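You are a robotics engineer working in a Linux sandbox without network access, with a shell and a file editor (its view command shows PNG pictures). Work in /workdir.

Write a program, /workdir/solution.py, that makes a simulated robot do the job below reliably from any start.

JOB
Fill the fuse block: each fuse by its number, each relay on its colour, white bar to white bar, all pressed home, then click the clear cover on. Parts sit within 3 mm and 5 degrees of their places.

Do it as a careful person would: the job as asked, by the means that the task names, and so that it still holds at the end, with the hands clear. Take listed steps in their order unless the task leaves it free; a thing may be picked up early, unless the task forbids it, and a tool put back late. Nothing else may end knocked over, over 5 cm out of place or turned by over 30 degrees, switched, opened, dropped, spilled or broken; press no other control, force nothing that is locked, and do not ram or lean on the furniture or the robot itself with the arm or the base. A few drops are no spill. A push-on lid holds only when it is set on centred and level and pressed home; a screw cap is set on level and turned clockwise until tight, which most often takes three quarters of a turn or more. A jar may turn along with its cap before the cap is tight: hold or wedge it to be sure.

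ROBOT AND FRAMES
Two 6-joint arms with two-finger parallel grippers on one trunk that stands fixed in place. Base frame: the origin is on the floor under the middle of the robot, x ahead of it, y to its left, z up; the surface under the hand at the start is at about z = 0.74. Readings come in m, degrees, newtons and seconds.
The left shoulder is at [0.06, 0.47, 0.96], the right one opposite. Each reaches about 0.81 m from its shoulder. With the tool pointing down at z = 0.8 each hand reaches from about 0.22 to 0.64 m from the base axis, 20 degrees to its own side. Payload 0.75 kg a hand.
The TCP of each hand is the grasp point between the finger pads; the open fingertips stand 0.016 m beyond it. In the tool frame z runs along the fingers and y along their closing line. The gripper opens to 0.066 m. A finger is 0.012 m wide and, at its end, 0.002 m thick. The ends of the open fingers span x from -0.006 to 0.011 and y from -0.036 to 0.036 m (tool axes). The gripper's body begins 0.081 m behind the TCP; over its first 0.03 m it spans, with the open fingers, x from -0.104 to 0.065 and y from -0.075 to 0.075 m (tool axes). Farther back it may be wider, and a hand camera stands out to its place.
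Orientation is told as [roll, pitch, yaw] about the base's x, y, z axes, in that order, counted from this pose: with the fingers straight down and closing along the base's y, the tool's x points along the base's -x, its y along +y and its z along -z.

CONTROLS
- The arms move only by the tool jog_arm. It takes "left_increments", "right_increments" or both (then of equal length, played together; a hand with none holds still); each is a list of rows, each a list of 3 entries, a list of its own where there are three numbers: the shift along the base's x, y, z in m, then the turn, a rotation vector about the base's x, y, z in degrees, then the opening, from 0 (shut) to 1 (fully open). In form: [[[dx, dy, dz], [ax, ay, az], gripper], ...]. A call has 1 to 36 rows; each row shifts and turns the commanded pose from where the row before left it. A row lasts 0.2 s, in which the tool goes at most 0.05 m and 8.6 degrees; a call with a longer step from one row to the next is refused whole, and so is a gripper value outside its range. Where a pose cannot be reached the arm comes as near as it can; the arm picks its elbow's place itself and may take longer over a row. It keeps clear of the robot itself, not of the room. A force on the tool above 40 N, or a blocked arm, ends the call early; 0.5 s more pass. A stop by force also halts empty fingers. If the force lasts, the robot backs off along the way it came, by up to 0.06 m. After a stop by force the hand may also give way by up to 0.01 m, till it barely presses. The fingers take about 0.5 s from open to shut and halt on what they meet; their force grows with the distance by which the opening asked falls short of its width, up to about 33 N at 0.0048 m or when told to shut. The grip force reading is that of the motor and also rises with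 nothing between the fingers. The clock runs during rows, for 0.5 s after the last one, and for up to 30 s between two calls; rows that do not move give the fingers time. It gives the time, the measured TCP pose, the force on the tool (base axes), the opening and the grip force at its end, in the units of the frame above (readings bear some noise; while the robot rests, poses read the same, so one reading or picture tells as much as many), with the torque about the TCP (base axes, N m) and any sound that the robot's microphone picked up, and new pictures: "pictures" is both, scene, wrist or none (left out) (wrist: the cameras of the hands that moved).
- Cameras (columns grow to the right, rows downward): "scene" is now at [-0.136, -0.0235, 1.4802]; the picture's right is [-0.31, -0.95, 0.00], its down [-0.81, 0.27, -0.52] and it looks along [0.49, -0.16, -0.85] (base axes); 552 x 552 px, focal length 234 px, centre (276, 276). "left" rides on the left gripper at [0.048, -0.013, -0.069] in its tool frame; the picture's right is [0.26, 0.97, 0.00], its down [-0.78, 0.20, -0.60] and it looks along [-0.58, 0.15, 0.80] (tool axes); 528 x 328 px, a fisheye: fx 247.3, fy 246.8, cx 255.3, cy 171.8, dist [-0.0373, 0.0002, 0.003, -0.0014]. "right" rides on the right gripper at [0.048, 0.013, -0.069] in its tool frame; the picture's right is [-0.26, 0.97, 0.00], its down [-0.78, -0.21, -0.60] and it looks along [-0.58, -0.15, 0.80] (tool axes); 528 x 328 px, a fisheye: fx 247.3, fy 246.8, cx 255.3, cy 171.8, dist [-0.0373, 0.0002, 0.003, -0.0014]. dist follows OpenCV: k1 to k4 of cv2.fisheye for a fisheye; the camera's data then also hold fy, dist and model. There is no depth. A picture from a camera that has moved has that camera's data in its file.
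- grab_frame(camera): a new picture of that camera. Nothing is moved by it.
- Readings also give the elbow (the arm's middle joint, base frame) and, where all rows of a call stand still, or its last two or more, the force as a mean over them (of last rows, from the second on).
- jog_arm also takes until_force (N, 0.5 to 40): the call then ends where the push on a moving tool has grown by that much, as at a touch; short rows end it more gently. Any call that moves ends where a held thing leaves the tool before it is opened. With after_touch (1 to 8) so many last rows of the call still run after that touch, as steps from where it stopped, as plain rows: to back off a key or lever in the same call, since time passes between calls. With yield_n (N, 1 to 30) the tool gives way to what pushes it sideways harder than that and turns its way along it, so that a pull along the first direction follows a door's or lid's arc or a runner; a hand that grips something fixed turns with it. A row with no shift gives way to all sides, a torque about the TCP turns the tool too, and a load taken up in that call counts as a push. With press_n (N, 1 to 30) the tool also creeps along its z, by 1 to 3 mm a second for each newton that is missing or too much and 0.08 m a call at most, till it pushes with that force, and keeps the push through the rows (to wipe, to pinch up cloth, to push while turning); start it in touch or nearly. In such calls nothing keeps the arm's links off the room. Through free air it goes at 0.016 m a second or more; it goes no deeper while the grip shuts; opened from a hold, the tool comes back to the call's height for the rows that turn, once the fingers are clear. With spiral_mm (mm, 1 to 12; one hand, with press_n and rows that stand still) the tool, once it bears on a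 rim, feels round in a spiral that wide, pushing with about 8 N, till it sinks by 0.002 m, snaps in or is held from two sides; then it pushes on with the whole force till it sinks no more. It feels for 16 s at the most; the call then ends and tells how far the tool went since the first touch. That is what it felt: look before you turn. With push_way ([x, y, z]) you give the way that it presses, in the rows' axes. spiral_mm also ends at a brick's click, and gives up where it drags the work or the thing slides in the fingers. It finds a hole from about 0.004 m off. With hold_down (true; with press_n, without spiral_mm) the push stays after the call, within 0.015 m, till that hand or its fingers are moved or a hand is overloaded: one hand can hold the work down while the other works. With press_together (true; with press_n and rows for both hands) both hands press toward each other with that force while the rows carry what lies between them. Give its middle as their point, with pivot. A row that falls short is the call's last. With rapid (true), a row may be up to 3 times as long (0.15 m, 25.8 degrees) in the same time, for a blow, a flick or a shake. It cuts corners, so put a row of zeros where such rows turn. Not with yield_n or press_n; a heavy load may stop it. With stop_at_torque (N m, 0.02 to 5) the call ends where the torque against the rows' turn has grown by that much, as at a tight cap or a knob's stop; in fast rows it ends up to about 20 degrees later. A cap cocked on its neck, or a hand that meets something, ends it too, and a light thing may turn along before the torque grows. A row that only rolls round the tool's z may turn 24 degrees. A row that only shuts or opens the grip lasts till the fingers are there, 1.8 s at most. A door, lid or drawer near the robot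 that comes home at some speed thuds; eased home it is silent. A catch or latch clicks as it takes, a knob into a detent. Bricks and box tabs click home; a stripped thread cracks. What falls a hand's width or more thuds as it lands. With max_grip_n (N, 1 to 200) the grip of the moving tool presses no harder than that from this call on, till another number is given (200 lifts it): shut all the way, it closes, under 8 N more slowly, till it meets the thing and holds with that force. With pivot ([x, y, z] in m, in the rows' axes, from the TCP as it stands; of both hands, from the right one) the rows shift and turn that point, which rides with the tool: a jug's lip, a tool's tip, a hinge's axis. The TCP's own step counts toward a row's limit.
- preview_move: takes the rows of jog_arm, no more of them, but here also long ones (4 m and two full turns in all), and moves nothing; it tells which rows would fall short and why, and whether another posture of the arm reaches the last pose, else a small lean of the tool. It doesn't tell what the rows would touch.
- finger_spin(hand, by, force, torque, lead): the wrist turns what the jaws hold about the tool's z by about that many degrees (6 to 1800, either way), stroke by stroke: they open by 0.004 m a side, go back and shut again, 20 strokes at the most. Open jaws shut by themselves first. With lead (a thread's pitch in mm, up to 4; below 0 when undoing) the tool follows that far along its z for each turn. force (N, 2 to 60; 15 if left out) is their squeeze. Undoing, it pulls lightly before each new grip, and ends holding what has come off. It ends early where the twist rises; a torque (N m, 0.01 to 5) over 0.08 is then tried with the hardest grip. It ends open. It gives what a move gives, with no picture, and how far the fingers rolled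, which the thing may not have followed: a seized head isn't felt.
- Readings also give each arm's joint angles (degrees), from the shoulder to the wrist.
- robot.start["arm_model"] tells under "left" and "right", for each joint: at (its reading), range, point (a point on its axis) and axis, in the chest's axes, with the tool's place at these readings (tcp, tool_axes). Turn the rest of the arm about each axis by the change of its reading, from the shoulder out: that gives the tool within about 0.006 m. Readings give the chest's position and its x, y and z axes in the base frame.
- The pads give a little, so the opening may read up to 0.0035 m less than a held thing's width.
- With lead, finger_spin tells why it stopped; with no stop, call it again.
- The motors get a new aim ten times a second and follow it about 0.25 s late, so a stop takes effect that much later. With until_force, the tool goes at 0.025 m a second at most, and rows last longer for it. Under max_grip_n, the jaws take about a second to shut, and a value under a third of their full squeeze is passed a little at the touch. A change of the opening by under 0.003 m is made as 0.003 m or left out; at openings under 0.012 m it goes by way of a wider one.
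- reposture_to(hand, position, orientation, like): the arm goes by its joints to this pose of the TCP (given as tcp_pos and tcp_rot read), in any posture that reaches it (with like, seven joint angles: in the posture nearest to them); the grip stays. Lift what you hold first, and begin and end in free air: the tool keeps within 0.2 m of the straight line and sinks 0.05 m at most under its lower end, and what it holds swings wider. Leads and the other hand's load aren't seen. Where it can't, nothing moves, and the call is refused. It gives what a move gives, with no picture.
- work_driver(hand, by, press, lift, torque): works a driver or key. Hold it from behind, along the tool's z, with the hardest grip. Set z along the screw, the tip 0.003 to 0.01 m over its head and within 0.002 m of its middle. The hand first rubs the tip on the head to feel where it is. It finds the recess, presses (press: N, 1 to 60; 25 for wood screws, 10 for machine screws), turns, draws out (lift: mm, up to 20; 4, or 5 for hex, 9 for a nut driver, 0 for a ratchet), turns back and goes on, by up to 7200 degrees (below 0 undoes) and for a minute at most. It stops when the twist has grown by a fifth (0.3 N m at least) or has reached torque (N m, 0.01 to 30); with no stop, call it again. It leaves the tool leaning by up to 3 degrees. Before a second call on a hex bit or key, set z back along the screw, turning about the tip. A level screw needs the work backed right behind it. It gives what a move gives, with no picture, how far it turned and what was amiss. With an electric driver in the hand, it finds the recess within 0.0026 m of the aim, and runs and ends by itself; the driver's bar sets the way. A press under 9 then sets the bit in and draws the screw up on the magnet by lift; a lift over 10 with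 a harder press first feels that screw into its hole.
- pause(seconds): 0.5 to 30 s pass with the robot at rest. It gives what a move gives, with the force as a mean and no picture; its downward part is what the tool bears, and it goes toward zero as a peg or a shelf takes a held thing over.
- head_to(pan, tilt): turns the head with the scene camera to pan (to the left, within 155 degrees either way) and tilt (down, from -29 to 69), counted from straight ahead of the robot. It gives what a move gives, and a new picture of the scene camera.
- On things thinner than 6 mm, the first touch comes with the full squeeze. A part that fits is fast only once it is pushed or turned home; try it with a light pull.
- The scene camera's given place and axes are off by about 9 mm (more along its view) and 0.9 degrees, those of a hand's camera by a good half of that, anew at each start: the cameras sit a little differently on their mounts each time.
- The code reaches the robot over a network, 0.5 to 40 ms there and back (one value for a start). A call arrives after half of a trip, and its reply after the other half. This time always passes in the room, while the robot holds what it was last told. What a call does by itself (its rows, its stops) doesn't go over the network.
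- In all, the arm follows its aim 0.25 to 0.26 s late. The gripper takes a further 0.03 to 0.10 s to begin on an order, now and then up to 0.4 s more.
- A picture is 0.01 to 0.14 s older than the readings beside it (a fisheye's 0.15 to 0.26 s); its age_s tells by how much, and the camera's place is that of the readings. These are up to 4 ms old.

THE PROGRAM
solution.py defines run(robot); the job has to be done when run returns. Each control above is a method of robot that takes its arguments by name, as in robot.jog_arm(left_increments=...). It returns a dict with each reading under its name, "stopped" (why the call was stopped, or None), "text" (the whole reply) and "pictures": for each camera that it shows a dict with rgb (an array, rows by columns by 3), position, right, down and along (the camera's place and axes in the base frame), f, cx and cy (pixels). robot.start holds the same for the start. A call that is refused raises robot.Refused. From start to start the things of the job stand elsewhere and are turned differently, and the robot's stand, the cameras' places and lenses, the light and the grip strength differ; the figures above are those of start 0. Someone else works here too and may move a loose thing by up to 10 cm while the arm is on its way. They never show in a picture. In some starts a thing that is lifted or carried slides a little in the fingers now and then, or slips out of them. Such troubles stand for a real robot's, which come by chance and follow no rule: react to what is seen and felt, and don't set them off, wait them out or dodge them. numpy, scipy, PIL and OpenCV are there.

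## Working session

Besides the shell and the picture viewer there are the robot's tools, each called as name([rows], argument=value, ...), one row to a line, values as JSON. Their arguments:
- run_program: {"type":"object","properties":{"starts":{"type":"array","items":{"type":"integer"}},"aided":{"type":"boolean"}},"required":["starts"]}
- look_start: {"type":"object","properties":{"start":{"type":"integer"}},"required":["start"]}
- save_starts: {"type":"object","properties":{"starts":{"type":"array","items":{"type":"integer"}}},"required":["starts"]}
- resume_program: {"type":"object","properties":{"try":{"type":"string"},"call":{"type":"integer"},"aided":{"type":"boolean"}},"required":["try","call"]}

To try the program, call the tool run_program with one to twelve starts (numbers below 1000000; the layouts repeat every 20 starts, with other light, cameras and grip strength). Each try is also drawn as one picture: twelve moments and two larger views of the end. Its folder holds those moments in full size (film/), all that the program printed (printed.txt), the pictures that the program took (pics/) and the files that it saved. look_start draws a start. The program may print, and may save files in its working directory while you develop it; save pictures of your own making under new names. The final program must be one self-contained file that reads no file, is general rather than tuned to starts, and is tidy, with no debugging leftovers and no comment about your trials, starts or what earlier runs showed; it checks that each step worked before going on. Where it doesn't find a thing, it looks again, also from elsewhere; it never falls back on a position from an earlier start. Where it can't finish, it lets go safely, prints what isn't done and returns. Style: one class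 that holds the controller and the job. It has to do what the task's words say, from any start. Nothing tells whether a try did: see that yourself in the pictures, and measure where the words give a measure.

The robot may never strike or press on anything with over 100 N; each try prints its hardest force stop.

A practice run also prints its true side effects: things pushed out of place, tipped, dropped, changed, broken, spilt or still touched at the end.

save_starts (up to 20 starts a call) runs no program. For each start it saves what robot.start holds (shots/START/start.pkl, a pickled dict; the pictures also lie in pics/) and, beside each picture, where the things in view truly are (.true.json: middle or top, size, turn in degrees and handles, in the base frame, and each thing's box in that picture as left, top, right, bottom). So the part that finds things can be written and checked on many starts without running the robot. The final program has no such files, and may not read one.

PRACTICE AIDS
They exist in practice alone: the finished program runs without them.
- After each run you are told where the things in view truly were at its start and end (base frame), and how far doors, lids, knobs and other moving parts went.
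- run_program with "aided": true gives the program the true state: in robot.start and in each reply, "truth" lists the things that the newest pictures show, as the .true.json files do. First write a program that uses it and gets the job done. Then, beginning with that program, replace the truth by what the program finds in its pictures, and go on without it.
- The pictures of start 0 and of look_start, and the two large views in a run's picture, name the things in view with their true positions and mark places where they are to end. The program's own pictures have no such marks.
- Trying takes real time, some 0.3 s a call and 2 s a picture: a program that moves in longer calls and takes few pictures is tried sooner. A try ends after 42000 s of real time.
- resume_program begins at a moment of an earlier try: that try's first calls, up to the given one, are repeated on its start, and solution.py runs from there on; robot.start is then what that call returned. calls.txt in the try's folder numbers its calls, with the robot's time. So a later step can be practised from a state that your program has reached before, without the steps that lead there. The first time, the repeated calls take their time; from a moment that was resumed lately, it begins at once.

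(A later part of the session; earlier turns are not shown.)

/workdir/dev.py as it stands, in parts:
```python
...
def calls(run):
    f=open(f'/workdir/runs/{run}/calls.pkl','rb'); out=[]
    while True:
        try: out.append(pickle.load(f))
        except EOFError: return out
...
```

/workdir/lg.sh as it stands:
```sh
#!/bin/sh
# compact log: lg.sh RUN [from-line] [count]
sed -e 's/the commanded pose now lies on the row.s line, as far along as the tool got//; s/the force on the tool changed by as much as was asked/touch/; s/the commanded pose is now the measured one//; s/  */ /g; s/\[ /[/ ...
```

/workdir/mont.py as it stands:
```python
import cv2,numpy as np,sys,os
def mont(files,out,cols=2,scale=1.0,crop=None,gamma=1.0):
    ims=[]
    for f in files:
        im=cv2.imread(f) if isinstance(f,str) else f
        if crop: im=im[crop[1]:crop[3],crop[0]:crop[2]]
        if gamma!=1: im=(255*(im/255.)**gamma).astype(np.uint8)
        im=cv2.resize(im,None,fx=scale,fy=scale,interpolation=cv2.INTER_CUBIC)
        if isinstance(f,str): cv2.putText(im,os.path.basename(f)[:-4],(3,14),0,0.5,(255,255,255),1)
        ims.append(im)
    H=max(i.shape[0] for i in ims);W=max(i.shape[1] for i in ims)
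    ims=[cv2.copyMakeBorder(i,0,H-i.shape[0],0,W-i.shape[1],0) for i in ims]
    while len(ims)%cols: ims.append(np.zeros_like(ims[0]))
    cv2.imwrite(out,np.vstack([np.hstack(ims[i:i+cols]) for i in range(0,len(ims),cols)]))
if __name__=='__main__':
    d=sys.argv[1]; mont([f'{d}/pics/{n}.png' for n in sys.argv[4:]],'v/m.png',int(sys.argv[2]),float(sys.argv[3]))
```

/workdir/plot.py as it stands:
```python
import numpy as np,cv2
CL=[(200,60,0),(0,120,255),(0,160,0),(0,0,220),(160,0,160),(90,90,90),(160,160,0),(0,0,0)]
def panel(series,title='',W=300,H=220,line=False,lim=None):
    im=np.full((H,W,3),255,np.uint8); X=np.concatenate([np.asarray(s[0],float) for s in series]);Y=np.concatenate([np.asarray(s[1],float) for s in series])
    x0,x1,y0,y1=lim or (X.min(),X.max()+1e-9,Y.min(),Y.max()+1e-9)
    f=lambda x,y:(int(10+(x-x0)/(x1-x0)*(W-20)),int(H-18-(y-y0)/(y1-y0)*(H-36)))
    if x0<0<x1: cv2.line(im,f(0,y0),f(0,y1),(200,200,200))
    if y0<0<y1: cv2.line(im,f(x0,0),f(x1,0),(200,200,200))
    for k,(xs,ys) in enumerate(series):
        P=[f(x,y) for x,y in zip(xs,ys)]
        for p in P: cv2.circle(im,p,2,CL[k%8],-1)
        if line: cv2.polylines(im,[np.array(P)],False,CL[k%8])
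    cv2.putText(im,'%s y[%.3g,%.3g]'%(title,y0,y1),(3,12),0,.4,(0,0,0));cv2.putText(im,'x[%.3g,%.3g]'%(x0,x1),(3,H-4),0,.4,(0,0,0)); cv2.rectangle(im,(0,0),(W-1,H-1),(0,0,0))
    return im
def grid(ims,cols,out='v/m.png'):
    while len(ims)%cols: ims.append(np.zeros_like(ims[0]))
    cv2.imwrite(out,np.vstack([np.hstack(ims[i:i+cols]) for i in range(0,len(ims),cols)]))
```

```bash
cd /workdir && python3 tr.py | head -70; cat crops.py cl.py; ls runs; ./lg.sh 021_start67 1 400 | grep -v bear | head -150
```

```text
== 0 block [0.336, -0.255] -89.0 n 6 4
    grey relay rel(0.115 0.155) abs [0.451, -0.1, 0.754] yaw -27 tilt 90 [0.74, 0.768]
    green relay rel(0.076 0.391) abs [0.412, 0.136, 0.754] yaw -30 tilt 90 [0.74, 0.768]
    thirty fuse rel(-0.078 0.378) abs [0.258, 0.123, 0.744] yaw -95 tilt 88 [0.739, 0.749]
    sixty fuse rel(-0.086 0.448) abs [0.25, 0.193, 0.744] yaw 113 tilt 88 [0.739, 0.749]
    clear cover rel(0.006 -0.248) abs [0.342, -0.503, 0.784] yaw -99 tilt 0 [0.752, 0.816]
== 1 block [0.285, -0.193] -89.0 n 6 4
    green relay rel(0.063 0.370) abs [0.348, 0.177, 0.759] yaw 120 tilt 90 [0.74, 0.778]
    thirty fuse rel(-0.076 0.368) abs [0.209, 0.175, 0.744] yaw 93 tilt 88 [0.739, 0.749]
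    sixty fuse rel(0.063 0.458) abs [0.348, 0.265, 0.744] yaw 17 tilt 88 [0.739, 0.749]
    clear cover rel(0.000 -0.237) abs [0.285, -0.43, 0.784] yaw -89 tilt 0 [0.752, 0.816]
== 2 block [0.288, -0.208] -90.0 n 6 4
    green relay rel(0.079 0.319) abs [0.367, 0.111, 0.766] yaw -138 tilt 90 [0.752, 0.78]
    thirty fuse rel(0.096 0.401) abs [0.384, 0.193, 0.744] yaw -176 tilt 88 [0.739, 0.749]
    twenty fuse rel(-0.034 0.149) abs [0.254, -0.059, 0.771] yaw 41 tilt 0 [0.754, 0.788]
    clear cover rel(-0.002 -0.237) abs [0.286, -0.445, 0.784] yaw -90 tilt 0 [0.752, 0.816]
== 3 block [0.388, -0.202] -89.0 n 6 4
    green relay rel(0.035 0.415) abs [0.423, 0.213, 0.754] yaw 95 tilt 90 [0.74, 0.768]
    thirty fuse rel(-0.036 0.320) abs [0.352, 0.118, 0.77] yaw -3 tilt 2 [0.753, 0.788]
    sixty fuse rel(0.089 0.411) abs [0.477, 0.209, 0.744] yaw -61 tilt 88 [0.739, 0.749]
    clear cover rel(0.001 -0.237) abs [0.389, -0.439, 0.784] yaw -89 tilt 0 [0.752, 0.816]
== 4 block [0.349, -0.161] -89.0 n 6 4
    blue relay rel(0.108 0.328) abs [0.457, 0.167, 0.761] yaw 44 tilt 119 [0.74, 0.783]
    grey relay rel(0.124 0.117) abs [0.473, -0.044, 0.754] yaw -2 tilt 90 [0.74, 0.768]
    green relay rel(0.027 0.372) abs [0.376, 0.211, 0.754] yaw 132 tilt 90 [0.74, 0.768]
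    brown relay rel(0.079 0.173) abs [0.428, 0.012, 0.766] yaw 3 tilt 90 [0.752, 0.78]
    sixty fuse rel(-0.077 0.386) abs [0.272, 0.225, 0.744] yaw 98 tilt 88 [0.739, 0.749]
    clear cover rel(-0.001 -0.252) abs [0.348, -0.413, 0.784] yaw 84 tilt 0 [0.752, 0.816]
== 5 block [0.349, -0.31] -90.0 n 6 4
    blue relay rel(0.062 0.353) abs [0.411, 0.043, 0.763] yaw 90 tilt 110 [0.74, 0.787]
    grey relay rel(0.112 0.144) abs [0.461, -0.166, 0.754] yaw 115 tilt 90 [0.74, 0.768]
    green relay rel(0.088 0.395) abs [0.437, 0.085, 0.754] yaw -53 tilt 90 [0.74, 0.768]
    sixty fuse rel(-0.032 0.388) abs [0.317, 0.078, 0.744] yaw 137 tilt 88 [0.739, 0.749]
    clear cover rel(-0.003 -0.237) abs [0.346, -0.547, 0.784] yaw -90 tilt 0 [0.752, 0.816]
== 6 block [0.284, -0.209] -91.0 n 6 4
    green relay rel(0.063 0.383) abs [0.347, 0.174, 0.758] yaw 113 tilt 180 [0.74, 0.777]
    thirty fuse rel(-0.058 0.353) abs [0.226, 0.144, 0.752] yaw 90 tilt 87 [0.739, 0.765]
    sixty fuse rel(-0.037 0.450) abs [0.247, 0.241, 0.744] yaw -46 tilt 88 [0.739, 0.749]
    forty fuse rel(-0.010 0.282) abs [0.274, 0.073, 0.756] yaw 87 tilt 88 [0.751, 0.761]
    clear cover rel(0.019 -0.240) abs [0.303, -0.449, 0.784] yaw 174 tilt 0 [0.752, 0.816]
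== 7 block [0.346, -0.125] -91.0 n 6 4
    grey relay rel(0.138 0.101) abs [0.484, -0.024, 0.754] yaw 8 tilt 90 [0.74, 0.768]
    green relay rel(0.117 0.312) abs [0.463, 0.187, 0.759] yaw 11 tilt 59 [0.734, 0.784]
    sixty fuse rel(-0.009 0.327) abs [0.337, 0.202, 0.756] yaw -71 tilt 88 [0.751, 0.761]
    clear cover rel(-0.007 -0.236) abs [0.339, -0.361, 0.784] yaw -91 tilt 0 [0.752, 0.816]
== 8 block [0.287, -0.245] -91.0 n 6 4
    grey relay rel(0.141 0.161) abs [0.428, -0.084, 0.754] yaw -38 tilt 90 [0.74, 0.768]
    green relay rel(0.062 0.402) abs [0.349, 0.157, 0.754] yaw 73 tilt 90 [0.74, 0.768]
    thirty fuse rel(-0.020 0.346) abs [0.267, 0.101, 0.756] yaw 89 tilt 88 [0.751, 0.761]
    clear cover rel(-0.009 -0.237) abs [0.278, -0.482, 0.784] yaw -91 tilt 0 [0.752, 0.816]
== 9 block [0.296, -0.159] -91.0 n 6 4
    blue relay rel(0.082 0.294) abs [0.378, 0.135, 0.766] yaw -25 tilt 90 [0.752, 0.78]
    grey relay rel(0.089 0.143) abs [0.385, -0.016, 0.766] yaw -10 tilt 90 [0.752, 0.78]
    green relay rel(0.064 0.362) abs [0.36, 0.203, 0.754] yaw -158 tilt 90 [0.74, 0.768]
    brown relay rel(0.085 0.204) abs [0.381, 0.045, 0.766] yaw -112 tilt 90 [0.752, 0.78]
    thirty fuse rel(0.029 0.439) abs [0.325, 0.28, 0.744] yaw 8 tilt 88 [0.739, 0.749]
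    clear cover rel(-0.006 -0.237) abs [0.29, -0.396, 0.784] yaw -91 tilt 0 [0.752, 0.816]
== 10 block [0.352, -0.14] -90.0 n 6 4
    blue relay rel(0.090 0.308) abs [0.442, 0.168, 0.766] yaw 25 tilt 90 [0.752, 0.78]
    green relay rel(0.034 0.388) abs [0.386, 0.248, 0.754] yaw 22 tilt 90 [0.74, 0.768]
    brown relay rel(0.083 0.190) abs [0.435, 0.05, 0.766] yaw 15 tilt 90 [0.752, 0.78]
    sixty fuse rel(-0.084 0.409) abs [0.268, 0.269, 0.744] yaw -79 tilt 88 [0.739, 0.749]
    clear cover rel(-0.004 -0.237) abs [0.348, -0.377, 0.784] yaw -90 tilt 0 [0.752, 0.816]
== 11 block [0.34, -0.121] -89.0 n 6 4
    grey relay rel(0.138 0.101) abs [0.478, -0.02, 0.754] yaw -118 tilt 90 [0.74, 0.768]
    green relay rel(0.086 0.374) abs [0.426, 0.253, 0.758] yaw 80 tilt 180 [0.74, 0.777]
    sixty fuse rel(-0.033 0.347) abs [0.307, 0.226, 0.756] yaw 57 tilt 88 [0.751, 0.761]
    clear cover rel(0.000 -0.237) abs [0.34, -0.358, 0.784] yaw -89 tilt 0 [0.752, 0.816]
== 12 block [0.408, -0.259] 97.0 n 6 4
    blue relay rel(0.020 0.297) abs [0.428, 0.038, 0.772] yaw -89 tilt 0 [0.754, 0.791]
import sys,glob,cv2
from mont import mont
run=sys.argv[1]; a,b=(int(sys.argv[2]),int(sys.argv[3])) if len(sys.argv)>2 else (0,9999)
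f=[x for x in sorted(glob.glob(f'runs/{run}/crops/*.png')) if a<=int(x[-8:-4])<=b][:28]
mont([cv2.imread(x) for x in f],'v/m.png',7)
import sys; from dev import *
L=calls(sys.argv[1]); h=sys.argv[2]
for n in range(int(sys.argv[3]),int(sys.argv[4])+1):
    name,kw,r=L[n]; rows=kw.get(h+'_increments')
    b=[t for t in r.get('truth',[]) if t['name']=='fuse block']
    print(n,name[:4],len(rows) if rows else '-','t%.1f'%r['time'],np.array(r[h+'_tcp_pos'])*1000,r[h+'_tcp_rot'],'F',r[h+'_contact_force'],'w%.1f'%(1000*r[h+'_grip_width']),(b[0]['centre'][:2],b[0]['yaw']) if b and r.get('pictures') else '')
002_start12
003_start0
004_start0
005_start1
005_start10
005_start5
006_start1
007_start21
007_start22
007_start24
007_start25
007_start26
007_start29
007_start32
007_start33
007_start36
007_start37
008_start0
008_start5
009_start0
010_start0
011_start0
011_start41
011_start42
011_start43
012_start0
013_start0
014_start0
015_start0
016_start0
017_start0
018_start40
018_start53
019_start60
019_start67
020_start60
020_start67
021_start60
021_start67
021_start73
survey 2 t=3
 plan green fuse [298. 156. 776.] sc 0.71 lead 0.20 err [-0. -1.3 -0.9] tilt 0/0 l LAY c10.2 lean35 sz29+9 roll0 bite14
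pick 34 t=72 green fuse
 refit 37 pick sc 0.65 [0.9 -0.8 -0.] [0. -0.1 0.6] err [-0.8 -2.3 -1.] tilt 0/0
 take 46 [1.2 -1.5 0.1] [0.3 0.1 0.3] w 28.4 F [-1.1 4.4 5.1]
 refit 48 hold sc 0.75 [0.9 0. 0.2] [-0. -1.6 0.] err [-0.6 -2.9 -0.6] tilt 2/0
lay 48 t=109 left
 refit 51 hold sc 0.67 [-0.4 0. 0.3] [-0. 0.1 0.] err [1.4 -1.8 -1.3] tilt 70/72
inspect 55 t=124 green fuse
 plan green fuse [347. 289. 745.] sc 0.93 lead 0.37 err [-0.1 -1.5 0.5] tilt 90/88 l direct c2.9 lean0 sz29+9 roll0 bite7
pick 61 t=138 green fuse
 refit 63 pick sc 0.72 [0.1 -0.8 0.7] [1.8 0. -0.2] err [0.8 -1.6 0.4] tilt 90/88
 take 72 [-1.1 -1.4 0.4] [0.3 -0.1 0.1] w 27.7 F [-2.1 1. 5.1]
 refit 74 hold sc 0.44 [0.7 -0.1 -0.2] [-0.1 -2.1 0.] err [1.6 -1.3 -0.7] tilt 88/89
hand_over 74 t=159
 refit 77 hold sc 0.84 [-0.7 -0.7 0.5] [-0. -4.4 0.] err [-1.7 -2.9 -0.1] tilt 41/46
 refit 82 hand_over sc 0.73 [1.3 1.6 1.5] [0.3 -2.4 0.2] err [-0.6 -4. -0.5] tilt 38/45
 take 88 [0.7 0.1 0.8] [-0. 0.2 0.1] w 8.4 F [-4. -7.2 1.2]
 refit 92 hold sc 0.52 [-0.3 -0.6 -0.9] [0.1 0. -0.1] err [0.3 -2. -1.4] tilt 38/41
insert 92 t=192
 refit 94 hold sc 0.68 [-0.3 0.1 -0.6] [-0.4 0. -0.1] err [0.4 -1.3 -1.2] tilt 1/3
 block [0.1 -0.2 -0.1] [0. 0. -0.1]
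 refit 96 hold sc 0.66 [-0.2 0.1 -0.2] [-0.1 -0. -0.1] err [1. -1. -1.5] tilt 0/2
 block [0. -0.1 0.] [0. -0. -0.1]
 plan yellow fuse [297. 94. 776.] sc 0.73 lead 0.25 err [0.3 -1.3 -1.] tilt 0/0 l LAY c10.2 lean35 sz29+9 roll0 bite14
pick 109 t=211 yellow fuse
 refit 112 pick sc 0.59 [0.6 -1.3 0.4] [-0.1 -0.1 1.1] err [-1. -1.8 -0.5] tilt 0/0
 take 121 [2.9 -0.4 -1.] [0.2 0.1 0.3] w 28.4 F [-4.4 5.4 4.2]
 refit 123 hold sc 0.84 [1.1 -0. 0.5] [-0. -0.6 0.] err [-0.3 -2.8 0.8] tilt 1/0
lay 123 t=236 left
 refit 126 hold sc 0.71 [-0.6 0. -0.1] [0. 1.4 -0.] err [1.4 -1. -0.6] tilt 72/72
inspect 131 t=252 yellow fuse
 plan yellow fuse [345. 288. 745.] sc 0.90 lead 0.36 err [0.4 -0.9 0.5] tilt 90/88 l direct c2.9 lean0 sz29+9 roll0 bite7
pick 137 t=267 yellow fuse
 refit 139 pick sc 0.76 [0. -1.2 0.2] [-0.1 0.1 0.] err [1.1 -1.9 0.5] tilt 90/88
 take 148 [1.8 4.5 -2.2] [-0.7 0.2 -0.] w 28.4 F [-4.2 3.7 4.3]
 refit 150 hold sc 0.52 [0.8 -0.1 0.] [-0. -1.2 0.] err [1.2 -1.8 -0.7] tilt 89/89
hand_over 150 t=287
 refit 153 hold sc 0.88 [-0.3 -0.5 0.2] [0. -3.6 -0.] err [-1.2 -2.4 -0.2] tilt 41/45
 refit 158 hand_over sc 0.74 [-0.3 1.1 1.] [-0.1 2.9 0.1] err [-0.5 -1.5 0.3] tilt 44/45
 take 163 [-0.9 0.2 1.5] [0.1 -0.1 -0.5] w 7.9 F [-3.9 -8. 2.1]
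 refit 167 hold sc 0.57 [0.1 0.2 -0.8] [0.5 -0. 0.] err [-0.2 -1.9 -0.9] tilt 44/45
insert 167 t=319
 refit 169 hold sc 0.56 [-0.2 0.3 -0.6] [0.4 -0. -0.] err [0.6 -1.7 -1.3] tilt 0/1
 block [0. 0.1 -0.] [0. -0. 0.]
 refit 171 hold sc 0.53 [-0.3 0.1 -0.2] [0.1 -0. -0.1] err [1. -0.4 -0.8] tilt 0/0
 block [-0.2 -0. 0.] [0. 0. 0.]
 plan red fuse [297. 63. 776.] sc 0.80 lead 0.25 err [-0.1 -1.2 -1.] tilt 0/0 r direct c2.2 lean0 sz8+9 roll0 bite11
pick 186 t=341 red fuse
 refit 188 pick sc 0.79 [0.6 0.3 -0.] [0. -0.2 0.5] err [0.2 -1.8 -1.] tilt 0/0
 [196] stopped in row 4 (right hand): touch; 
 take 197 [2.1 -2. -2.2] [0.7 0.3 -0.1] w 7.9 F [-1.5 -1.5 0.6]
 refit 199 hold sc 0.65 [-0.5 -0.9 -0.5] [0.3 0. -0.1] err [0.6 -1.3 -2.4] tilt 1/4
insert 199 t=356
 refit 201 hold sc 0.59 [0.3 -0.3 0.4] [0.6 -0.1 0.] err [1.1 -2.2 -2.1] tilt 2/5
 block [0.3 0. -0.] [0. -0. 0.]
 refit 203 hold sc 0.54 [0.1 -0.2 0.4] [0.2 0. 0.] err [0.1 -2.2 -1.3] tilt 1/4
 block [0.1 -0.2 -0.1] [-0. 0. -0.2]
inspect 222 t=396 blue fuse
 plan blue fuse [335. 206. 756.] sc 0.92 lead 0.23 err [0.5 -0.8 0.5] tilt 90/88 l LAY c11.2 lean10 sz34+9 roll0 bite10
pick 229 t=415 blue fuse
 refit 231 pick sc 0.73 [-0. -0.2 -0.8] [-0.7 -0. -0.] err [1. -1.4 0.5] tilt 90/88
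 take 240 [2.9 4.1 -1.4] [-0.6 0.2 -0.] w 33.0 F [-3.5 3.7 3.3]
 refit 242 hold sc 0.83 [1.8 -1.5 -1.5] [0.1 -0. 2.1] err [2. -2.9 -1.2] tilt 91/89
lay 242 t=441 left
 refit 245 hold sc 0.89 [1.1 0.2 -0.] [0. -0. 1.2] err [-0.9 -0.5 -1.7] tilt 90/87
inspect 251 t=458 blue fuse
 plan blue fuse [350. 287. 745.] sc 1.02 lead 0.37 err [-0.3 -0.8 0.5] tilt 90/88 l direct c2.9 lean0 sz29+9 roll0 bite7
pick 257 t=474 blue fuse
 refit 259 pick sc 0.82 [0.1 -0.3 1.1] [0.3 0.1 0.] err [-0.6 -1.9 0.4] tilt 90/88
 take 268 [-1.4 1.3 0.7] [-0.1 -0.3 0.2] w 27.7 F [2.3 0. 4.5]
 refit 270 hold sc 0.83 [0. -0.8 0.1] [-0. -6. 0.1] err [-1.1 -3.6 -0.2] tilt 84/89
hand_over 270 t=490
 refit 272 hold sc 0.94 [-0.1 -0.1 0.3] [-0. 0. 0.] err [-1.3 -3. 0.1] tilt 45/49
 refit 277 hand_over sc 0.67 [2.4 1.8 -0.5] [0.3 -8.3 0.2] err [0.1 -3.1 -4.1] tilt 37/49
 take 286 [-1.7 1.1 -0.2] [-0.2 -0.2 0.5] w 9.0 F [-3.7 -6.6 1.5]
 refit 290 hold sc 0.56 [-0.2 0.5 0.6] [-0.3 0. -0.] err [0.6 -1.5 -1.9] tilt 37/39
insert 290 t=519
 refit 292 hold sc 0.54 [0.1 -0.2 0.3] [-0.2 0. 0.] err [1.3 -1.6 -1.1] tilt 1/3
 block [0.2 -0. -0.] [0. -0. 0.2]
 refit 294 hold sc 0.62 [-0.2 -0.3 0.4] [-0.2 0. -0.1] err [0.5 -0.9 -0.5] tilt 1/3
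 block [-0.1 -0.1 0.] [-0. 0. -0.1]
 plan yellow fuse [297. 32. 776.] sc 0.76 lead 0.22 err [0.6 -1.3 -0.9] tilt 1/0 r direct c1.2 lean1 sz8+9 roll0 bite11
pick 314 t=560 yellow fuse
 refit 316 pick sc 0.67 [-0.2 0.8 0.2] [0.1 -1. -0.6] err [-0.2 -1.3 -0.7] tilt 1/0
 [324] stopped in row 2 (right hand): touch; 
 take 325 [0.1 -4. -57.8] [1.8 0.4 -0.9] w 15.8 F [7.6 16.8 -2.2]
!! 325 RuntimeError('the fingers met something on their way')
inspect 328 t=577 yellow fuse
 plan yellow fuse [297. 32. 776.] sc 0.64 lead 0.26 err [0.6 -1.2 -1.] tilt 0/0 r direct c1.2 lean0 sz8+9 roll0 bite11
pick 335 t=603 yellow fuse
 refit 338 pick sc 0.74 [1. -0.2 -0.] [0.1 -0.2 -0.8] err [0.4 -2.2 -1.] tilt 0/0
 take 347 [1.5 0. 3.5] [0.1 -0. -0.3] w 6.8 F [1.4 2.7 0.9]
 refit 349 hold sc 0.52 [-0. -0.7 -0.2] [0.8 0. -0.] err [0.5 -1.1 -0.9] tilt 1/1
insert 349 t=623
 refit 351 hold sc 0.68 [-0.4 0.1 -0.1] [0.3 -0. -0.1] err [0.9 -1.2 -1.2] tilt 0/0
 block [0. -0.1 0.1] [-0. 0. 0.1]
 refit 353 hold sc 0.62 [0. -0.1 0.1] [-0.2 -0. -0.] err [0.4 -0.1 -0.7] tilt 0/1
 block [-0.2 -0.2 0.] [0. -0. 0.]
 plan orange fuse [297. 125. 776.] sc 0.81 lead 0.20 err [0.3 -1.1 -0.9] tilt 0/0 l LAY c10.2 lean35 sz29+9 roll0 bite14
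pick 370 t=646 orange fuse
 refit 373 pick sc 0.75 [1.2 -1.7 0.2] [-0.3 -0. 0.3] err [-1.4 -2.2 -0.7] tilt 0/0
 take 382 [0.9 -1.6 0.1] [0.1 0.1 -0.5] w 28.4 F [-3.7 5.2 4.8]
 refit 384 hold sc 0.80 [0. -0. 0.] [0. 0.2 -0.1] err [-0.3 -2.5 -0.] tilt 1/0
lay 384 t=670 left
 refit 387 hold sc 0.85 [-0.3 0. -0.] [0. 1. -0.1] err [0.9 -1.7 -0.8] tilt 72/71
inspect 391 t=686 orange fuse
 plan orange fuse [346. 290. 745.] sc 0.97 lead 0.36 err [0.5 -1.4 0.5] tilt 90/88 l direct c2.9 lean0 sz29+9 roll0 bite7
pick 397 t=700 orange fuse
 refit 399 pick sc 0.82 [0. -0.8 0.3] [0.4 0. 0.] err [1.1 -1.9 0.5] tilt 90/88
 take 406 [0.8 0.5 -0.7] [-0.1 0.3 0.4] w 27.7 F [-3.4 3.5 2.4]
 refit 408 hold sc 0.74 [1. -0.7 0.1] [0. -1.9 0.] err [1.3 -2.1 0.2] tilt 88/89
hand_over 408 t=719
 refit 411 hold sc 0.83 [0.3 -0.2 -0.] [-0. -3.4 0.] err [-1.6 -2.5 -1.] tilt 42/45
 refit 416 hand_over sc 0.77 [-0.5 1.9 1.9] [0.3 1.7 -0.] err [-0.6 -2.2 0.4] tilt 43/45
 take 423 [-1. 0.2 1.2] [0.1 0.1 -0.3] w 7.9 F [-3.1 -4.7 3.5]
 refit 427 hold sc 0.64 [-0.3 -1. -1.3] [-1. 0. -0.1] err [-0.7 -1.1 -0.2] tilt 43/45
insert 427 t=753
 refit 429 hold sc 0.66 [-0.1 0.4 -0.5] [0.4 0. -0.] err [1.7 -0.8 -0.7] tilt 0/1
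 block [0. 0.1 -0.] [0. -0. 0.]
 refit 431 hold sc 0.62 [-0.1 0.1 -0.1] [0. -0. -0.] err [1.2 -0.9 -1.1] tilt 0/1
 block [0. -0.1 -0.] [0. -0. -0.]
 plan blue relay [392. 131. 778.] sc 0.92 lead 0.28 err [1. -0.7 0.2] tilt 0/0 l LAY c10.2 lean35 sz28+9 roll0 bite21
pick 445 t=774 blue relay
 refit 448 pick sc 0.89 [0.4 -1.3 -0.6] [-0.3 -0. -0.2] err [-0.4 -1.1 -0.4] tilt 0/0
 take 457 [0.4 -0.6 0.] [-0. 0.3 0.] w 26.8 F [-4.3 6. 2.6]
 refit 459 hold sc 0.87 [-0.5 -0.6 -0.9] [-1.5 0. -0.1] err [-1. -1.1 -1.2] tilt 2/0
lay 459 t=796 left
 refit 461 hold sc 0.77 [-0.1 0.3 -0.1] [1.2 -0. -0.] err [1.2 -0.5 0.4] tilt 71/70
inspect 468 t=810 blue relay
 plan blue relay [349. 280. 754.] sc 0.99 lead 0.40 err [1. -0.4 0.3] tilt 90/90 l direct c0.0 lean0 sz28+9 roll0 bite17
pick 474 t=826 blue relay
 refit 476 pick sc 0.63 [1.2 0.1 0.8] [-0.2 0.5 -0.] err [-0.2 -1.1 0.2] tilt 90/90
 take 485 [-0.6 2.5 0.9] [-0.3 -0.2 0.4] w 26.8 F [0.8 -0.9 4.2]
 refit 487 hold sc 0.91 [1. 1. -0.5] [0.1 0.2 -0.] err [-0.9 -2.1 -0.5] tilt 90/90
hand_over 487 t=841
 refit 489 hold sc 0.96 [0. -0.1 0.3] [-0.4 -0. 0.] err [-1.9 -2.4 -0.8] tilt 46/46
 refit 494 hand_over sc 0.63 [-2.4 -1.7 -0.5] [-1.2 0.3 0.1] err [0. 0. -1.3] tilt 47/46
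 take 499 [-2.5 0. -0.4] [0.1 -0.1 -0.] w 26.8 F [-5.2 -6.6 3.1]
 refit 503 hold sc 0.83 [-0.9 -0. -0.6] [0.1 -1.2 0.1] err [0.5 0.5 -2.2] tilt 47/46
insert 503 t=868
 refit 504 hold sc 0.85 [-0.1 0. -0.2] [0. -0.1 0.] err [0.6 0.5 -2.4] tilt 47/46
 bars [42. -42. -31. -43.]
 refit 506 hold sc 0.89 [0.3 0. 0.6] [0.1 -0.6 0.1] err [0.3 -0.9 -2.3] tilt 1/1
 block [0.4 0. -0.] [0. -0. -0.]
 refit 508 hold sc 0.97 [0. 0. 0.1] [0.1 -0. 0.1] err [-0.2 -0.5 -2.] tilt 1/1
 block [-0.1 -0.1 -0.] [0. -0. 0.1]
inspect 518 t=888 grey relay
 plan grey relay [485. -30. 754.] sc 1.16 lead 0.47 err [-0. -0.5 0.2] tilt 90/90 l LAY c10.9 lean25 sz28+9 roll0 bite15
pick 524 t=900 grey relayException ignored on flushing sys.stdout:
BrokenPipeError: [Errno 32] Broken pipe
```

```bash
cd /workdir && python3 cl.py 021_start67 left 139 149; python3 cl.py 021_start67 left 231 241; python3 cl.py 021_start67 right 316 326; python3 cl.py 021_start67 right 338 348;  ./lg.sh 021_start60 1 400 | grep -E "take|!!|stopped" | head -40
```

```text
139 jog_ 1 t275.5 [331.5 280.3 816.6] [-0.5, 1.1, -152.2] F [0.9, -1.2, 4.3] w38.1 ([0.346, -0.125], -91.0)
140 jog_ 2 t276.4 [344.2 284.1 812.1] [-0.3, 1.2, -152.2] F [-7.0, 3.6, 2.5] w38.1 
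141 jog_ 5 t277.9 [342.2 285.5 772.8] [-0.5, 1.0, -152.6] F [1.6, -1.9, 4.0] w38.1 
142 jog_ 1 t278.7 [342.  285.6 772.6] [-0.6, 1.0, -152.6] F [1.3, -0.6, 4.4] w38.1 
143 jog_ 1 t279.5 [340.8 287.5 770.8] [-0.6, 0.7, -152.2] F [1.0, -1.5, 3.2] w38.1 
144 jog_ 1 t280.2 [340.6 288.1 768.9] [-0.7, 0.8, -152.2] F [-1.5, 0.1, 3.4] w38.1 
145 jog_ 1 t280.9 [344.7 286.3 769.6] [0.0, 1.4, -152.2] F [-4.5, 3.1, 3.6] w38.1 
146 jog_ 1 t281.6 [340.3 288.9 768.1] [-0.8, 0.9, -151.7] F [0.7, -1.2, 2.1] w38.1 
147 jog_ 5 t283.2 [346.3 284.4 760.3] [0.4, 1.4, -151.7] F [-3.0, 3.3, 4.3] w38.1 
148 jog_ 1 t284.1 [346.1 283.8 760.2] [0.5, 1.2, -152.1] F [-4.2, 3.7, 4.3] w28.4 
149 jog_ 9 t286.4 [349.1 283.6 811. ] [0.4, 1.7, -152.0] F [-0.6, 1.1, -6.2] w28.4 
231 jog_ 1 t428.6 [304.1 187.5 825.3] [-0.5, 11.5, -164.7] F [0.4, -0.4, 3.4] w42.9 ([0.346, -0.125], -91.0)
232 jog_ 2 t429.6 [317.8 189.6 823.7] [-0.5, 11.4, -163.6] F [-5.1, 6.2, 1.3] w42.9 
233 jog_ 5 t431.1 [322.4 193.4 786.9] [-0.6, 11.1, -163.7] F [0.1, -1.6, 3.8] w42.9 
234 jog_ 1 t431.8 [322.4 193.4 786.7] [-0.6, 11.1, -163.8] F [0.2, -1.1, 3.3] w42.9 
235 jog_ 1 t432.6 [322.1 194.5 784.4] [-0.6, 11.1, -163.9] F [0.1, -1.2, 3.5] w42.9 
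236 jog_ 1 t433.3 [322.3 194.9 783.6] [-0.7, 11.1, -163.9] F [-0.6, 0.1, 3.4] w42.9 
237 jog_ 1 t434.1 [322.9 194.7 782.3] [-0.6, 11.2, -163.8] F [1.0, -2.8, 2.6] w42.9 
238 jog_ 1 t434.8 [322.7 194.4 783.3] [-0.3, 11.2, -163.7] F [4.9, -7.5, -5.3] w42.9 
239 jog_ 6 t436.6 [327.5 193.  771.7] [-0.3, 11.3, -164.1] F [-5.0, 4.9, 3.7] w42.9 
240 jog_ 1 t437.5 [329.  192.  771.7] [0.3, 11.3, -163.9] F [-3.5, 3.7, 3.3] w33.0 
241 jog_ 9 t439.9 [331.5 190.9 823. ] [0.3, 11.7, -163.7] F [-1.5, 1.9, -6.6] w33.0 
316 jog_ 1 t566.1 [283.7  39.2 864.6] [1.1, -4.0, -179.4] F [-7.1, -12.7, 0.2] w15.8 ([0.346, -0.125], -91.0)
317 jog_ 3 t567.4 [294.7  36.8 858.7] [-0.1, -4.2, 180.0] F [7.5, 15.8, -1.8] w15.8 
318 jog_ 5 t569.0 [296.2  37.3 830.2] [-0.2, -3.8, 179.8] F [6.4, 12.0, -1.2] w15.8 
319 jog_ 1 t569.7 [296.1  37.  828.5] [-0.2, -3.7, 179.8] F [5.8, 12.3, -1.1] w15.8 
320 jog_ 1 t570.4 [294.7  36.8 825.1] [-0.4, -4.0, 179.9] F [9.4, 16.3, -2.2] w15.8 
321 jog_ 1 t571.1 [294.6  36.6 825.2] [-0.3, -4.1, 180.0] F [5.4, 13.1, -2.7] w15.8 
322 jog_ 1 t571.8 [296.2  37.2 827.6] [-0.8, -3.5, -179.9] F [8.8, 17.1, -3.3] w15.8 
323 jog_ 1 t572.5 [296.4  37.3 828.9] [-0.9, -3.4, -179.9] F [9.1, 17.2, -3.4] w15.8 
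324 jog_ 14 t573.8 [299.3  42.7 849.1] [-1.4, -3.0, -179.7] F [-1.6, -2.6, 2.4] w15.8 
325 jog_ 2 t574.7 [293.1  34.3 853.6] [-3.8, -2.5, -179.1] F [7.6, 16.8, -2.2] w15.8 
326 jog_ 1 t575.4 [291.8  31.8 856.6] [-3.3, -2.7, -179.1] F [1.5, 4.2, -5.1] w15.8 
338 jog_ 1 t611.1 [308.   32.4 850. ] [1.3, 2.9, 0.5] F [-6.6, -13.7, -0.4] w15.8 ([0.346, -0.125], -91.0)
339 jog_ 1 t611.9 [300.2  30.6 846. ] [1.3, 2.4, -0.5] F [8.3, 16.1, -2.2] w15.8 
340 jog_ 4 t613.2 [299.2  29.4 809.6] [1.1, 2.4, -0.9] F [0.6, 1.2, 3.1] w15.8 
341 jog_ 1 t613.9 [299.7  29.4 808. ] [0.8, 2.5, -0.9] F [-4.6, -9.4, 0.7] w15.8 
342 jog_ 1 t614.6 [300.6  30.5 812.3] [1.3, 2.3, -1.0] F [0.3, 2.7, -5.4] w15.8 
343 jog_ 1 t615.3 [301.   31.6 811.5] [1.5, 2.3, -1.0] F [-6.0, -10.1, 2.4] w15.8 
344 jog_ 1 t616.0 [299.7  28.8 807.6] [0.9, 2.6, -1.1] F [-0.1, 1.4, 3.0] w15.8 
345 jog_ 1 t616.8 [300.4  29.7 808.2] [1.0, 2.5, -1.1] F [-2.1, -6.6, 1.3] w15.8 
346 jog_ 6 t618.7 [298.9  28.2 791.7] [0.5, 2.8, -1.0] F [-4.5, -8.7, 3.1] w15.8 
347 jog_ 1 t619.6 [298.8  30.4 791.8] [1.0, 2.4, -0.8] F [1.4, 2.7, 0.9] w6.8 
348 jog_ 9 t621.9 [298.8  30.8 843.6] [1.1, 2.5, -0.4] F [0.6, 1.4, -5.6] w6.8 
 take 48 [0.4 0.5 -0.2] [-0.1 -0.2 -0.3] w 27.7 F [0. -0.8 5.7]
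 take 66 [-1.4 0.3 0.7] [-0. -0.4 -0.2] w 8.4 F [-4.5 -9.1 -0.1]
 take 94 [0.4 0.6 1.2] [0. 0.1 0.1] w 7.0 F [-2.5 -1.5 4.]
 take 121 [0.7 -0.2 0.9] [0.1 -0.2 0.1] w 7.3 F [-0.2 -0.3 3.6]
 take 164 [1.1 0.2 -51.] [0.1 -0. -0.1] w 38.1 F [-0.3 -1. -5.4]
!! 164 RuntimeError('the fingers did not shut on the right thing')
 take 189 [-0.5 -0.6 -0.4] [0.1 0.2 -0.1] w 27.7 F [-0.7 3.3 6.1]
 take 202 [-0.9 0.4 0.3] [0.1 -0. -0.1] w 8.4 F [-6.7 -9.1 2.7]
!! 210 RuntimeError('the fuse block is not where it was')
 take 272 [0.6 0.2 1.2] [-0.1 0. 0.] w 7.0 F [0.8 0.8 2.9]
!! 276 RuntimeError('the fuse block is not where it was')
 take 345 [0.1 -0.3 1.1] [0. -0.1 -0.2] w 7.0 F [-0.5 -0.3 2.]
!! 351 RuntimeError('the fuse block is not where it was')
 take 418 [1.4 -0.1 1.9] [-0.1 0.3 -0.1] w 26.9 F [-3. -3.3 4.8]
!! 452 RuntimeError('the grey relay is not where it was')
 [468] stopped in row 1 (right hand): touch; 
 take 469 [-7.3 6.1 -63.] [-1.2 0.7 0.9] w 36.7 F [0.1 -0.9 -5.8]
!! 469 RuntimeError('the fingers met something on their way')
```

```bash
cd /workdir && python3 tr.py | tail -n +69; ./lg.sh 021_start73 1 600 | grep -E "take|!!|stopped|plan" | head -50
```

```text
== 12 block [0.408, -0.259] 97.0 n 6 4
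    blue relay rel(0.020 0.297) abs [0.428, 0.038, 0.772] yaw -89 tilt 0 [0.754, 0.791]
    grey relay rel(0.130 0.125) abs [0.538, -0.134, 0.754] yaw -121 tilt 90 [0.74, 0.768]
    green relay rel(0.068 0.378) abs [0.476, 0.119, 0.766] yaw 56 tilt 90 [0.752, 0.78]
    brown relay rel(0.066 0.246) abs [0.474, -0.013, 0.766] yaw -28 tilt 90 [0.752, 0.78]
    thirty fuse rel(-0.074 0.318) abs [0.334, 0.059, 0.771] yaw -89 tilt 0 [0.753, 0.788]
    twenty fuse rel(-0.073 0.256) abs [0.335, -0.003, 0.771] yaw -89 tilt 0 [0.753, 0.788]
    fifty fuse rel(-0.073 0.225) abs [0.335, -0.034, 0.771] yaw -89 tilt 0 [0.753, 0.788]
    sixty fuse rel(-0.057 0.392) abs [0.351, 0.133, 0.751] yaw 88 tilt 79 [0.737, 0.765]
    twenty fuse rel(-0.072 0.194) abs [0.336, -0.065, 0.771] yaw -89 tilt 0 [0.753, 0.788]
    forty fuse rel(-0.074 0.287) abs [0.334, 0.028, 0.771] yaw -89 tilt 0 [0.753, 0.788]
    clear cover rel(-0.016 -0.243) abs [0.392, -0.502, 0.784] yaw 92 tilt 0 [0.752, 0.816]
== 13 block [0.43, -0.132] -78.0 n 6 4
    blue relay rel(0.012 0.282) abs [0.442, 0.15, 0.772] yaw -90 tilt 0 [0.754, 0.791]
    grey relay rel(0.094 0.200) abs [0.524, 0.068, 0.754] yaw -63 tilt 90 [0.74, 0.768]
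    green relay rel(0.083 0.370) abs [0.513, 0.238, 0.761] yaw -22 tilt 119 [0.74, 0.783]
    brown relay rel(0.012 0.232) abs [0.442, 0.1, 0.772] yaw 180 tilt 0 [0.754, 0.791]
    thirty fuse rel(-0.081 0.305) abs [0.349, 0.173, 0.771] yaw -90 tilt 0 [0.753, 0.788]
    twenty fuse rel(-0.041 0.233) abs [0.389, 0.101, 0.756] yaw 76 tilt 88 [0.751, 0.761]
    fifty fuse rel(-0.037 0.163) abs [0.393, 0.031, 0.756] yaw 64 tilt 88 [0.751, 0.761]
    sixty fuse rel(-0.081 0.336) abs [0.349, 0.204, 0.771] yaw -90 tilt 0 [0.753, 0.788]
    twenty fuse rel(-0.082 0.181) abs [0.348, 0.049, 0.771] yaw -90 tilt 0 [0.753, 0.788]
    forty fuse rel(-0.082 0.274) abs [0.348, 0.142, 0.771] yaw -90 tilt 0 [0.753, 0.788]
    clear cover rel(-0.024 -0.264) abs [0.406, -0.396, 0.784] yaw -81 tilt 0 [0.752, 0.816]
== 14 block [0.352, -0.14] -90.0 n 6 4
    grey relay rel(0.097 0.152) abs [0.449, 0.012, 0.766] yaw -12 tilt 90 [0.752, 0.78]
    green relay rel(0.052 0.370) abs [0.404, 0.23, 0.759] yaw 121 tilt 90 [0.74, 0.777]
    thirty fuse rel(-0.057 0.344) abs [0.295, 0.204, 0.756] yaw 3 tilt 88 [0.751, 0.761]
    sixty fuse rel(-0.094 0.419) abs [0.258, 0.279, 0.744] yaw 13 tilt 88 [0.739, 0.749]
    clear cover rel(-0.004 -0.237) abs [0.348, -0.377, 0.784] yaw -90 tilt 0 [0.752, 0.816]
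== 15 block [0.338, -0.159] -89.0 n 6 4
    green relay rel(0.092 0.404) abs [0.43, 0.245, 0.754] yaw 127 tilt 90 [0.74, 0.768]
    thirty fuse rel(-0.077 0.393) abs [0.261, 0.234, 0.744] yaw 175 tilt 88 [0.739, 0.749]
    twenty fuse rel(-0.032 0.125) abs [0.306, -0.034, 0.756] yaw -1 tilt 88 [0.751, 0.761]
    clear cover rel(0.023 -0.234) abs [0.361, -0.393, 0.784] yaw -116 tilt 0 [0.752, 0.816]
== 16 block [0.351, -0.143] -90.0 n 6 4
    green relay rel(0.113 0.324) abs [0.464, 0.181, 0.758] yaw 2 tilt 57 [0.734, 0.781]
    thirty fuse rel(-0.023 0.348) abs [0.328, 0.205, 0.755] yaw 93 tilt 102 [0.74, 0.77]
    sixty fuse rel(-0.061 0.350) abs [0.29, 0.207, 0.753] yaw 92 tilt 83 [0.738, 0.767]
    forty fuse rel(-0.012 0.277) abs [0.339, 0.134, 0.756] yaw 3 tilt 88 [0.751, 0.761]
    clear cover rel(-0.003 -0.237) abs [0.348, -0.38, 0.784] yaw -90 tilt 0 [0.752, 0.816]
== 17 block [0.391, -0.153] -94.0 n 6 4
    blue relay rel(0.037 0.301) abs [0.428, 0.148, 0.772] yaw -89 tilt 0 [0.754, 0.791]
    grey relay rel(0.039 0.201) abs [0.43, 0.048, 0.772] yaw -89 tilt 0 [0.754, 0.791]
    green relay rel(0.036 0.351) abs [0.427, 0.198, 0.772] yaw 1 tilt 0 [0.754, 0.791]
    brown relay rel(0.038 0.251) abs [0.429, 0.098, 0.772] yaw -179 tilt 0 [0.754, 0.791]
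    thirty fuse rel(-0.039 0.393) abs [0.352, 0.24, 0.753] yaw 89 tilt 93 [0.74, 0.766]
    twenty fuse rel(-0.012 0.251) abs [0.379, 0.098, 0.756] yaw 118 tilt 88 [0.751, 0.761]
    fifty fuse rel(-0.009 0.196) abs [0.382, 0.043, 0.756] yaw -175 tilt 88 [0.751, 0.761]
    sixty fuse rel(-0.058 0.353) abs [0.333, 0.2, 0.771] yaw -89 tilt 0 [0.753, 0.788]
    twenty fuse rel(-0.055 0.198) abs [0.336, 0.045, 0.771] yaw -89 tilt 0 [0.753, 0.788]
    forty fuse rel(-0.057 0.291) abs [0.334, 0.138, 0.771] yaw -89 tilt 0 [0.753, 0.788]
    clear cover rel(0.032 -0.243) abs [0.423, -0.396, 0.784] yaw -5 tilt 0 [0.752, 0.816]
== 18 block [0.346, -0.16] -88.0 n 6 4
    grey relay rel(0.122 0.157) abs [0.468, -0.003, 0.754] yaw 159 tilt 90 [0.74, 0.768]
    green relay rel(0.078 0.341) abs [0.424, 0.181, 0.766] yaw 13 tilt 90 [0.752, 0.78]
    brown relay rel(0.077 0.187) abs [0.423, 0.027, 0.766] yaw 7 tilt 90 [0.752, 0.78]
    sixty fuse rel(-0.018 0.428) abs [0.328, 0.268, 0.744] yaw -33 tilt 88 [0.739, 0.749]
    clear cover rel(0.022 -0.249) abs [0.368, -0.409, 0.784] yaw -73 tilt 0 [0.752, 0.816]
== 19 block [0.352, -0.19] -90.0 n 6 4
    grey relay rel(0.132 0.130) abs [0.484, -0.06, 0.754] yaw 51 tilt 90 [0.74, 0.768]
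    green relay rel(0.096 0.373) abs [0.448, 0.183, 0.754] yaw -94 tilt 90 [0.74, 0.768]
    thirty fuse rel(-0.027 0.359) abs [0.325, 0.169, 0.751] yaw 53 tilt 104 [0.74, 0.762]
    sixty fuse rel(-0.052 0.378) abs [0.3, 0.188, 0.744] yaw -28 tilt 88 [0.739, 0.749]
    clear cover rel(0.024 -0.234) abs [0.376, -0.424, 0.784] yaw -109 tilt 0 [0.752, 0.816]
 plan green fuse [347. 173. 776.] sc 0.74 lead 0.08 err [-2.4 -0.4 -1.1] tilt 0/0 l LAY c10.2 lean35 sz29+9 roll0 bite14
 take 41 [-0.3 -0.7 0.4] [0.3 -0. 0.1] w 27.9 F [0.7 -2.3 2.5]
 plan green fuse [394. 301. 744.] sc 1.15 lead 0.40 err [-1.7 -0.7 0.2] tilt 90/88 l direct c2.9 lean0 sz29+9 roll0 bite7
 take 64 [0.1 0.7 0.8] [-0.2 -0.1 -0.1] w 27.8 F [-1.3 0. 4.4]
 take 80 [-0.1 1. 0.2] [0.2 -0.1 -0.2] w 8.7 F [-7. -8.9 3.3]
 plan yellow fuse [384. 95. 757.] sc 1.15 lead 0.47 err [-3.1 -0.2 1.1] tilt 90/88 l LAY c10.6 lean10 sz34+9 roll0 bite10
 take 121 [2.2 1.2 -0.9] [-0.2 0.4 -0.1] w 32.9 F [-3.6 5.2 3.]
 plan yellow fuse [391. 307. 744.] sc 1.13 lead 0.44 err [-2. -0.8 0.3] tilt 90/88 l direct c2.9 lean0 sz29+9 roll0 bite7
 take 146 [-1.1 2.5 0.9] [-0.2 -0.1 -0.3] w 27.9 F [-2.5 1.9 2.8]
 take 164 [-1.8 0. -0.5] [-0.1 -0.1 0.] w 7.9 F [-5.5 -6.5 3.9]
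 plan red fuse [388. 24. 756.] sc 1.16 lead 0.57 err [-2.2 -0.9 0.3] tilt 90/88 l LAY c10.9 lean5 sz34+9 roll0 bite8
 take 204 [2. -0.6 -0.2] [0.1 0.4 0.] w 33.0 F [2. -5.3 7.8]
 plan red fuse [394. 306. 744.] sc 1.21 lead 0.40 err [-2.1 -0.3 0.2] tilt 90/88 l direct c2.9 lean0 sz29+9 roll0 bite7
 take 233 [1.9 -1.3 -1.3] [0.3 0.4 -0.7] w 27.9 F [-4.9 3.3 2.8]
 take 247 [-0.3 0.7 1.] [-0. -0.2 -0.3] w 7.9 F [-5.3 -5.7 2.1]
 plan blue fuse [347. 203. 776.] sc 0.85 lead 0.14 err [-2.3 -0.5 -1.1] tilt 0/0 l LAY c10.2 lean35 sz29+9 roll0 bite14
 take 282 [-0.1 0.9 0.4] [0.1 -0.1 0.2] w 28.1 F [-0.7 -0.3 5.4]
 plan blue fuse [395. 302. 744.] sc 1.20 lead 0.37 err [-1.4 -0.4 0.2] tilt 90/88 l direct c2.9 lean0 sz29+9 roll0 bite7
 take 309 [-0.3 -1.2 -0.2] [-0. 0. 0.1] w 27.8 F [-6.9 3.5 2.3]
 take 324 [-1. 0.6 -0.7] [0.1 -0.1 -0.2] w 8.5 F [-6.9 -8.6 3.5]
 plan yellow fuse [346. 49. 776.] sc 0.83 lead 0.27 err [-2.2 -0.3 -1.1] tilt 0/0 l LAY c10.2 lean35 sz29+9 roll0 bite14
 take 354 [-2.9 1.2 -0.5] [-0.2 -0.4 0.4] w 28.3 F [-4.4 5.7 8.]
 [363] stopped in row 3 (left hand): touch; 
 plan yellow fuse [394. 304. 744.] sc 1.15 lead 0.39 err [-1.7 -0.8 0.2] tilt 90/88 l direct c2.9 lean0 sz29+9 roll0 bite7
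 take 382 [-0.6 1. -2.7] [-1.4 -0.5 0.] w 27.8 F [1.1 -1.6 5.4]
 take 400 [-0.3 0.6 0.9] [-0. -0.2 -0.5] w 7.9 F [-5.6 -7.3 3.6]
!! 406 RuntimeError('the fuse block is not where it was')
!! 445 RuntimeError('the fuse block is not where it was')
!! 485 RuntimeError('the fuse block is not where it was')
!! 524 RuntimeError('the fuse block is not where it was')
!! 563 RuntimeError('the fuse block is not where it was')
!! 602 RuntimeError('the fuse block is not where it was')
```

```bash
cd /workdir && cat an2.py; cat an3.py | head -40; python3 - <<'E'
from dev import *
L=calls('021_start67')
print(L[145][2]['text'])
print(L[145][1])
E
```

```text
from core import *
from dev import *
import sys
np.set_printoptions(precision=2)
C=calls(sys.argv[1]); h=sys.argv[4] if len(sys.argv)>4 else 'right'; aim=None
for i,(n,kw,r) in enumerate(C):
    if n=='reposture_to' and kw['hand']==h: aim=pose(attitude(*kw['orientation']),kw['position'])
    if n=='jog_arm' and h+'_increments' in kw:
        for d,a,g in kw[h+'_increments']: aim=pose(spin(np.array(a)*DEG)@aim[:3,:3],aim[:3,3]+d)
        T=pose(attitude(*r[h+'_tcp_rot']),r[h+'_tcp_pos'])
        if r['stopped']: aim=T
        if int(sys.argv[2])<=i<=int(sys.argv[3]): print(i,len(kw[h+'_increments']),joints(h,aim)/DEG,(joints(h,aim)-joints(h,T))/DEG,(aim-T)[:3,3]*1000,r[h+'_contact_force'])
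from core import *
from plot import *
import pickle
np.set_printoptions(suppress=True,linewidth=170,precision=2)
ims=[]
def lever(h,q):
    T,S=chain(h,q); W=T[:3,3]-.1*T[:3,2]
    return (S[:3]+np.cross(S[3:].T,W).T)[2]
for h in SIDE:
    D=[[] for j in range(6)]
    for s in(0,41,42,43):
        o=[x for x in pickle.load(open(f'runs/011_start{s}/out.pkl','rb')) if x[0]==h]
        E=np.array([(x[3]-x[4])/DEG for x in o]).reshape(-1,3,2,6); SG=np.array([x[2] for x in o]).reshape(-1,3,2,6); Q=np.array([x[3] for x in o[::6]]); L=np.array([lever(h,q) for q in Q])
        c=E.mean(2); d=(E*SG).mean(2)
        print(h,s,'c',c[:,0].mean(0),'sd',c[:,0].std(0),'\n   d slow',d[:,0].mean(0),d[:,0].std(0),'fast',d[:,1].mean(0),'mid',d[:,2].mean(0))
        for j in range(3): D[j].append((L[:,max(j,1)],c[:,:,j].mean(1))); D[j+3].append((L[:,max(j,1)],d[:,:,j].mean(1)))
    ims+=[panel(D[j],h+' %s J%d'%('cd'[j//3],j%3+1),230,200) for j in range(6)]
grid(ims,6)
time: 280.9
left_tcp_pos: [0.3447, 0.2863, 0.7696]
left_tcp_rot: [0.0, 1.4, -152.2]
left_contact_force: [-4.5, 3.1, 3.6]
left_moment: [0.06, 0.11, -0.06]
left_grip_width: 0.0381
left_gripper_force: 0.1
left_joint angles: [33.6, 21.8, 0.0, 123.7, -2.2, 33.8, -116.8]
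left_elbow: [0.1989, 0.3779, 1.2161]
right_tcp_pos: [0.3043, -0.3953, 0.9711]
right_tcp_rot: [2.7, -0.1, 16.2]
right_contact_force: [1.0, 0.3, -0.8]
right_moment: [0.01, 0.0, -0.06]
right_grip_width: 0.0169
right_gripper_force: 0.0
right_joint angles: [14.9, -16.8, 0.0, 125.0, 2.9, 71.8, -2.2]
right_elbow: [0.031, -0.4779, 1.2639]
left joints allow a turn about the tool's z of: [60.0, -290.0]
chest position: [-0.0001, 0.0, 0.9598]
chest axes: [[1.0, 0.0, 0.0], [0.0, 1.0, 0.0], [0.0, 0.0, 1.0]]
head pan, tilt: [-15.1, 55.1]
{'left_increments': [[[0.007855218005843323, -0.005170757892679845, 0.003311817730634159], [-0.7409466563791172, -1.1186236650084285, -0.0052830843687318805], np.float64(0.5757575757575757)]]}
```

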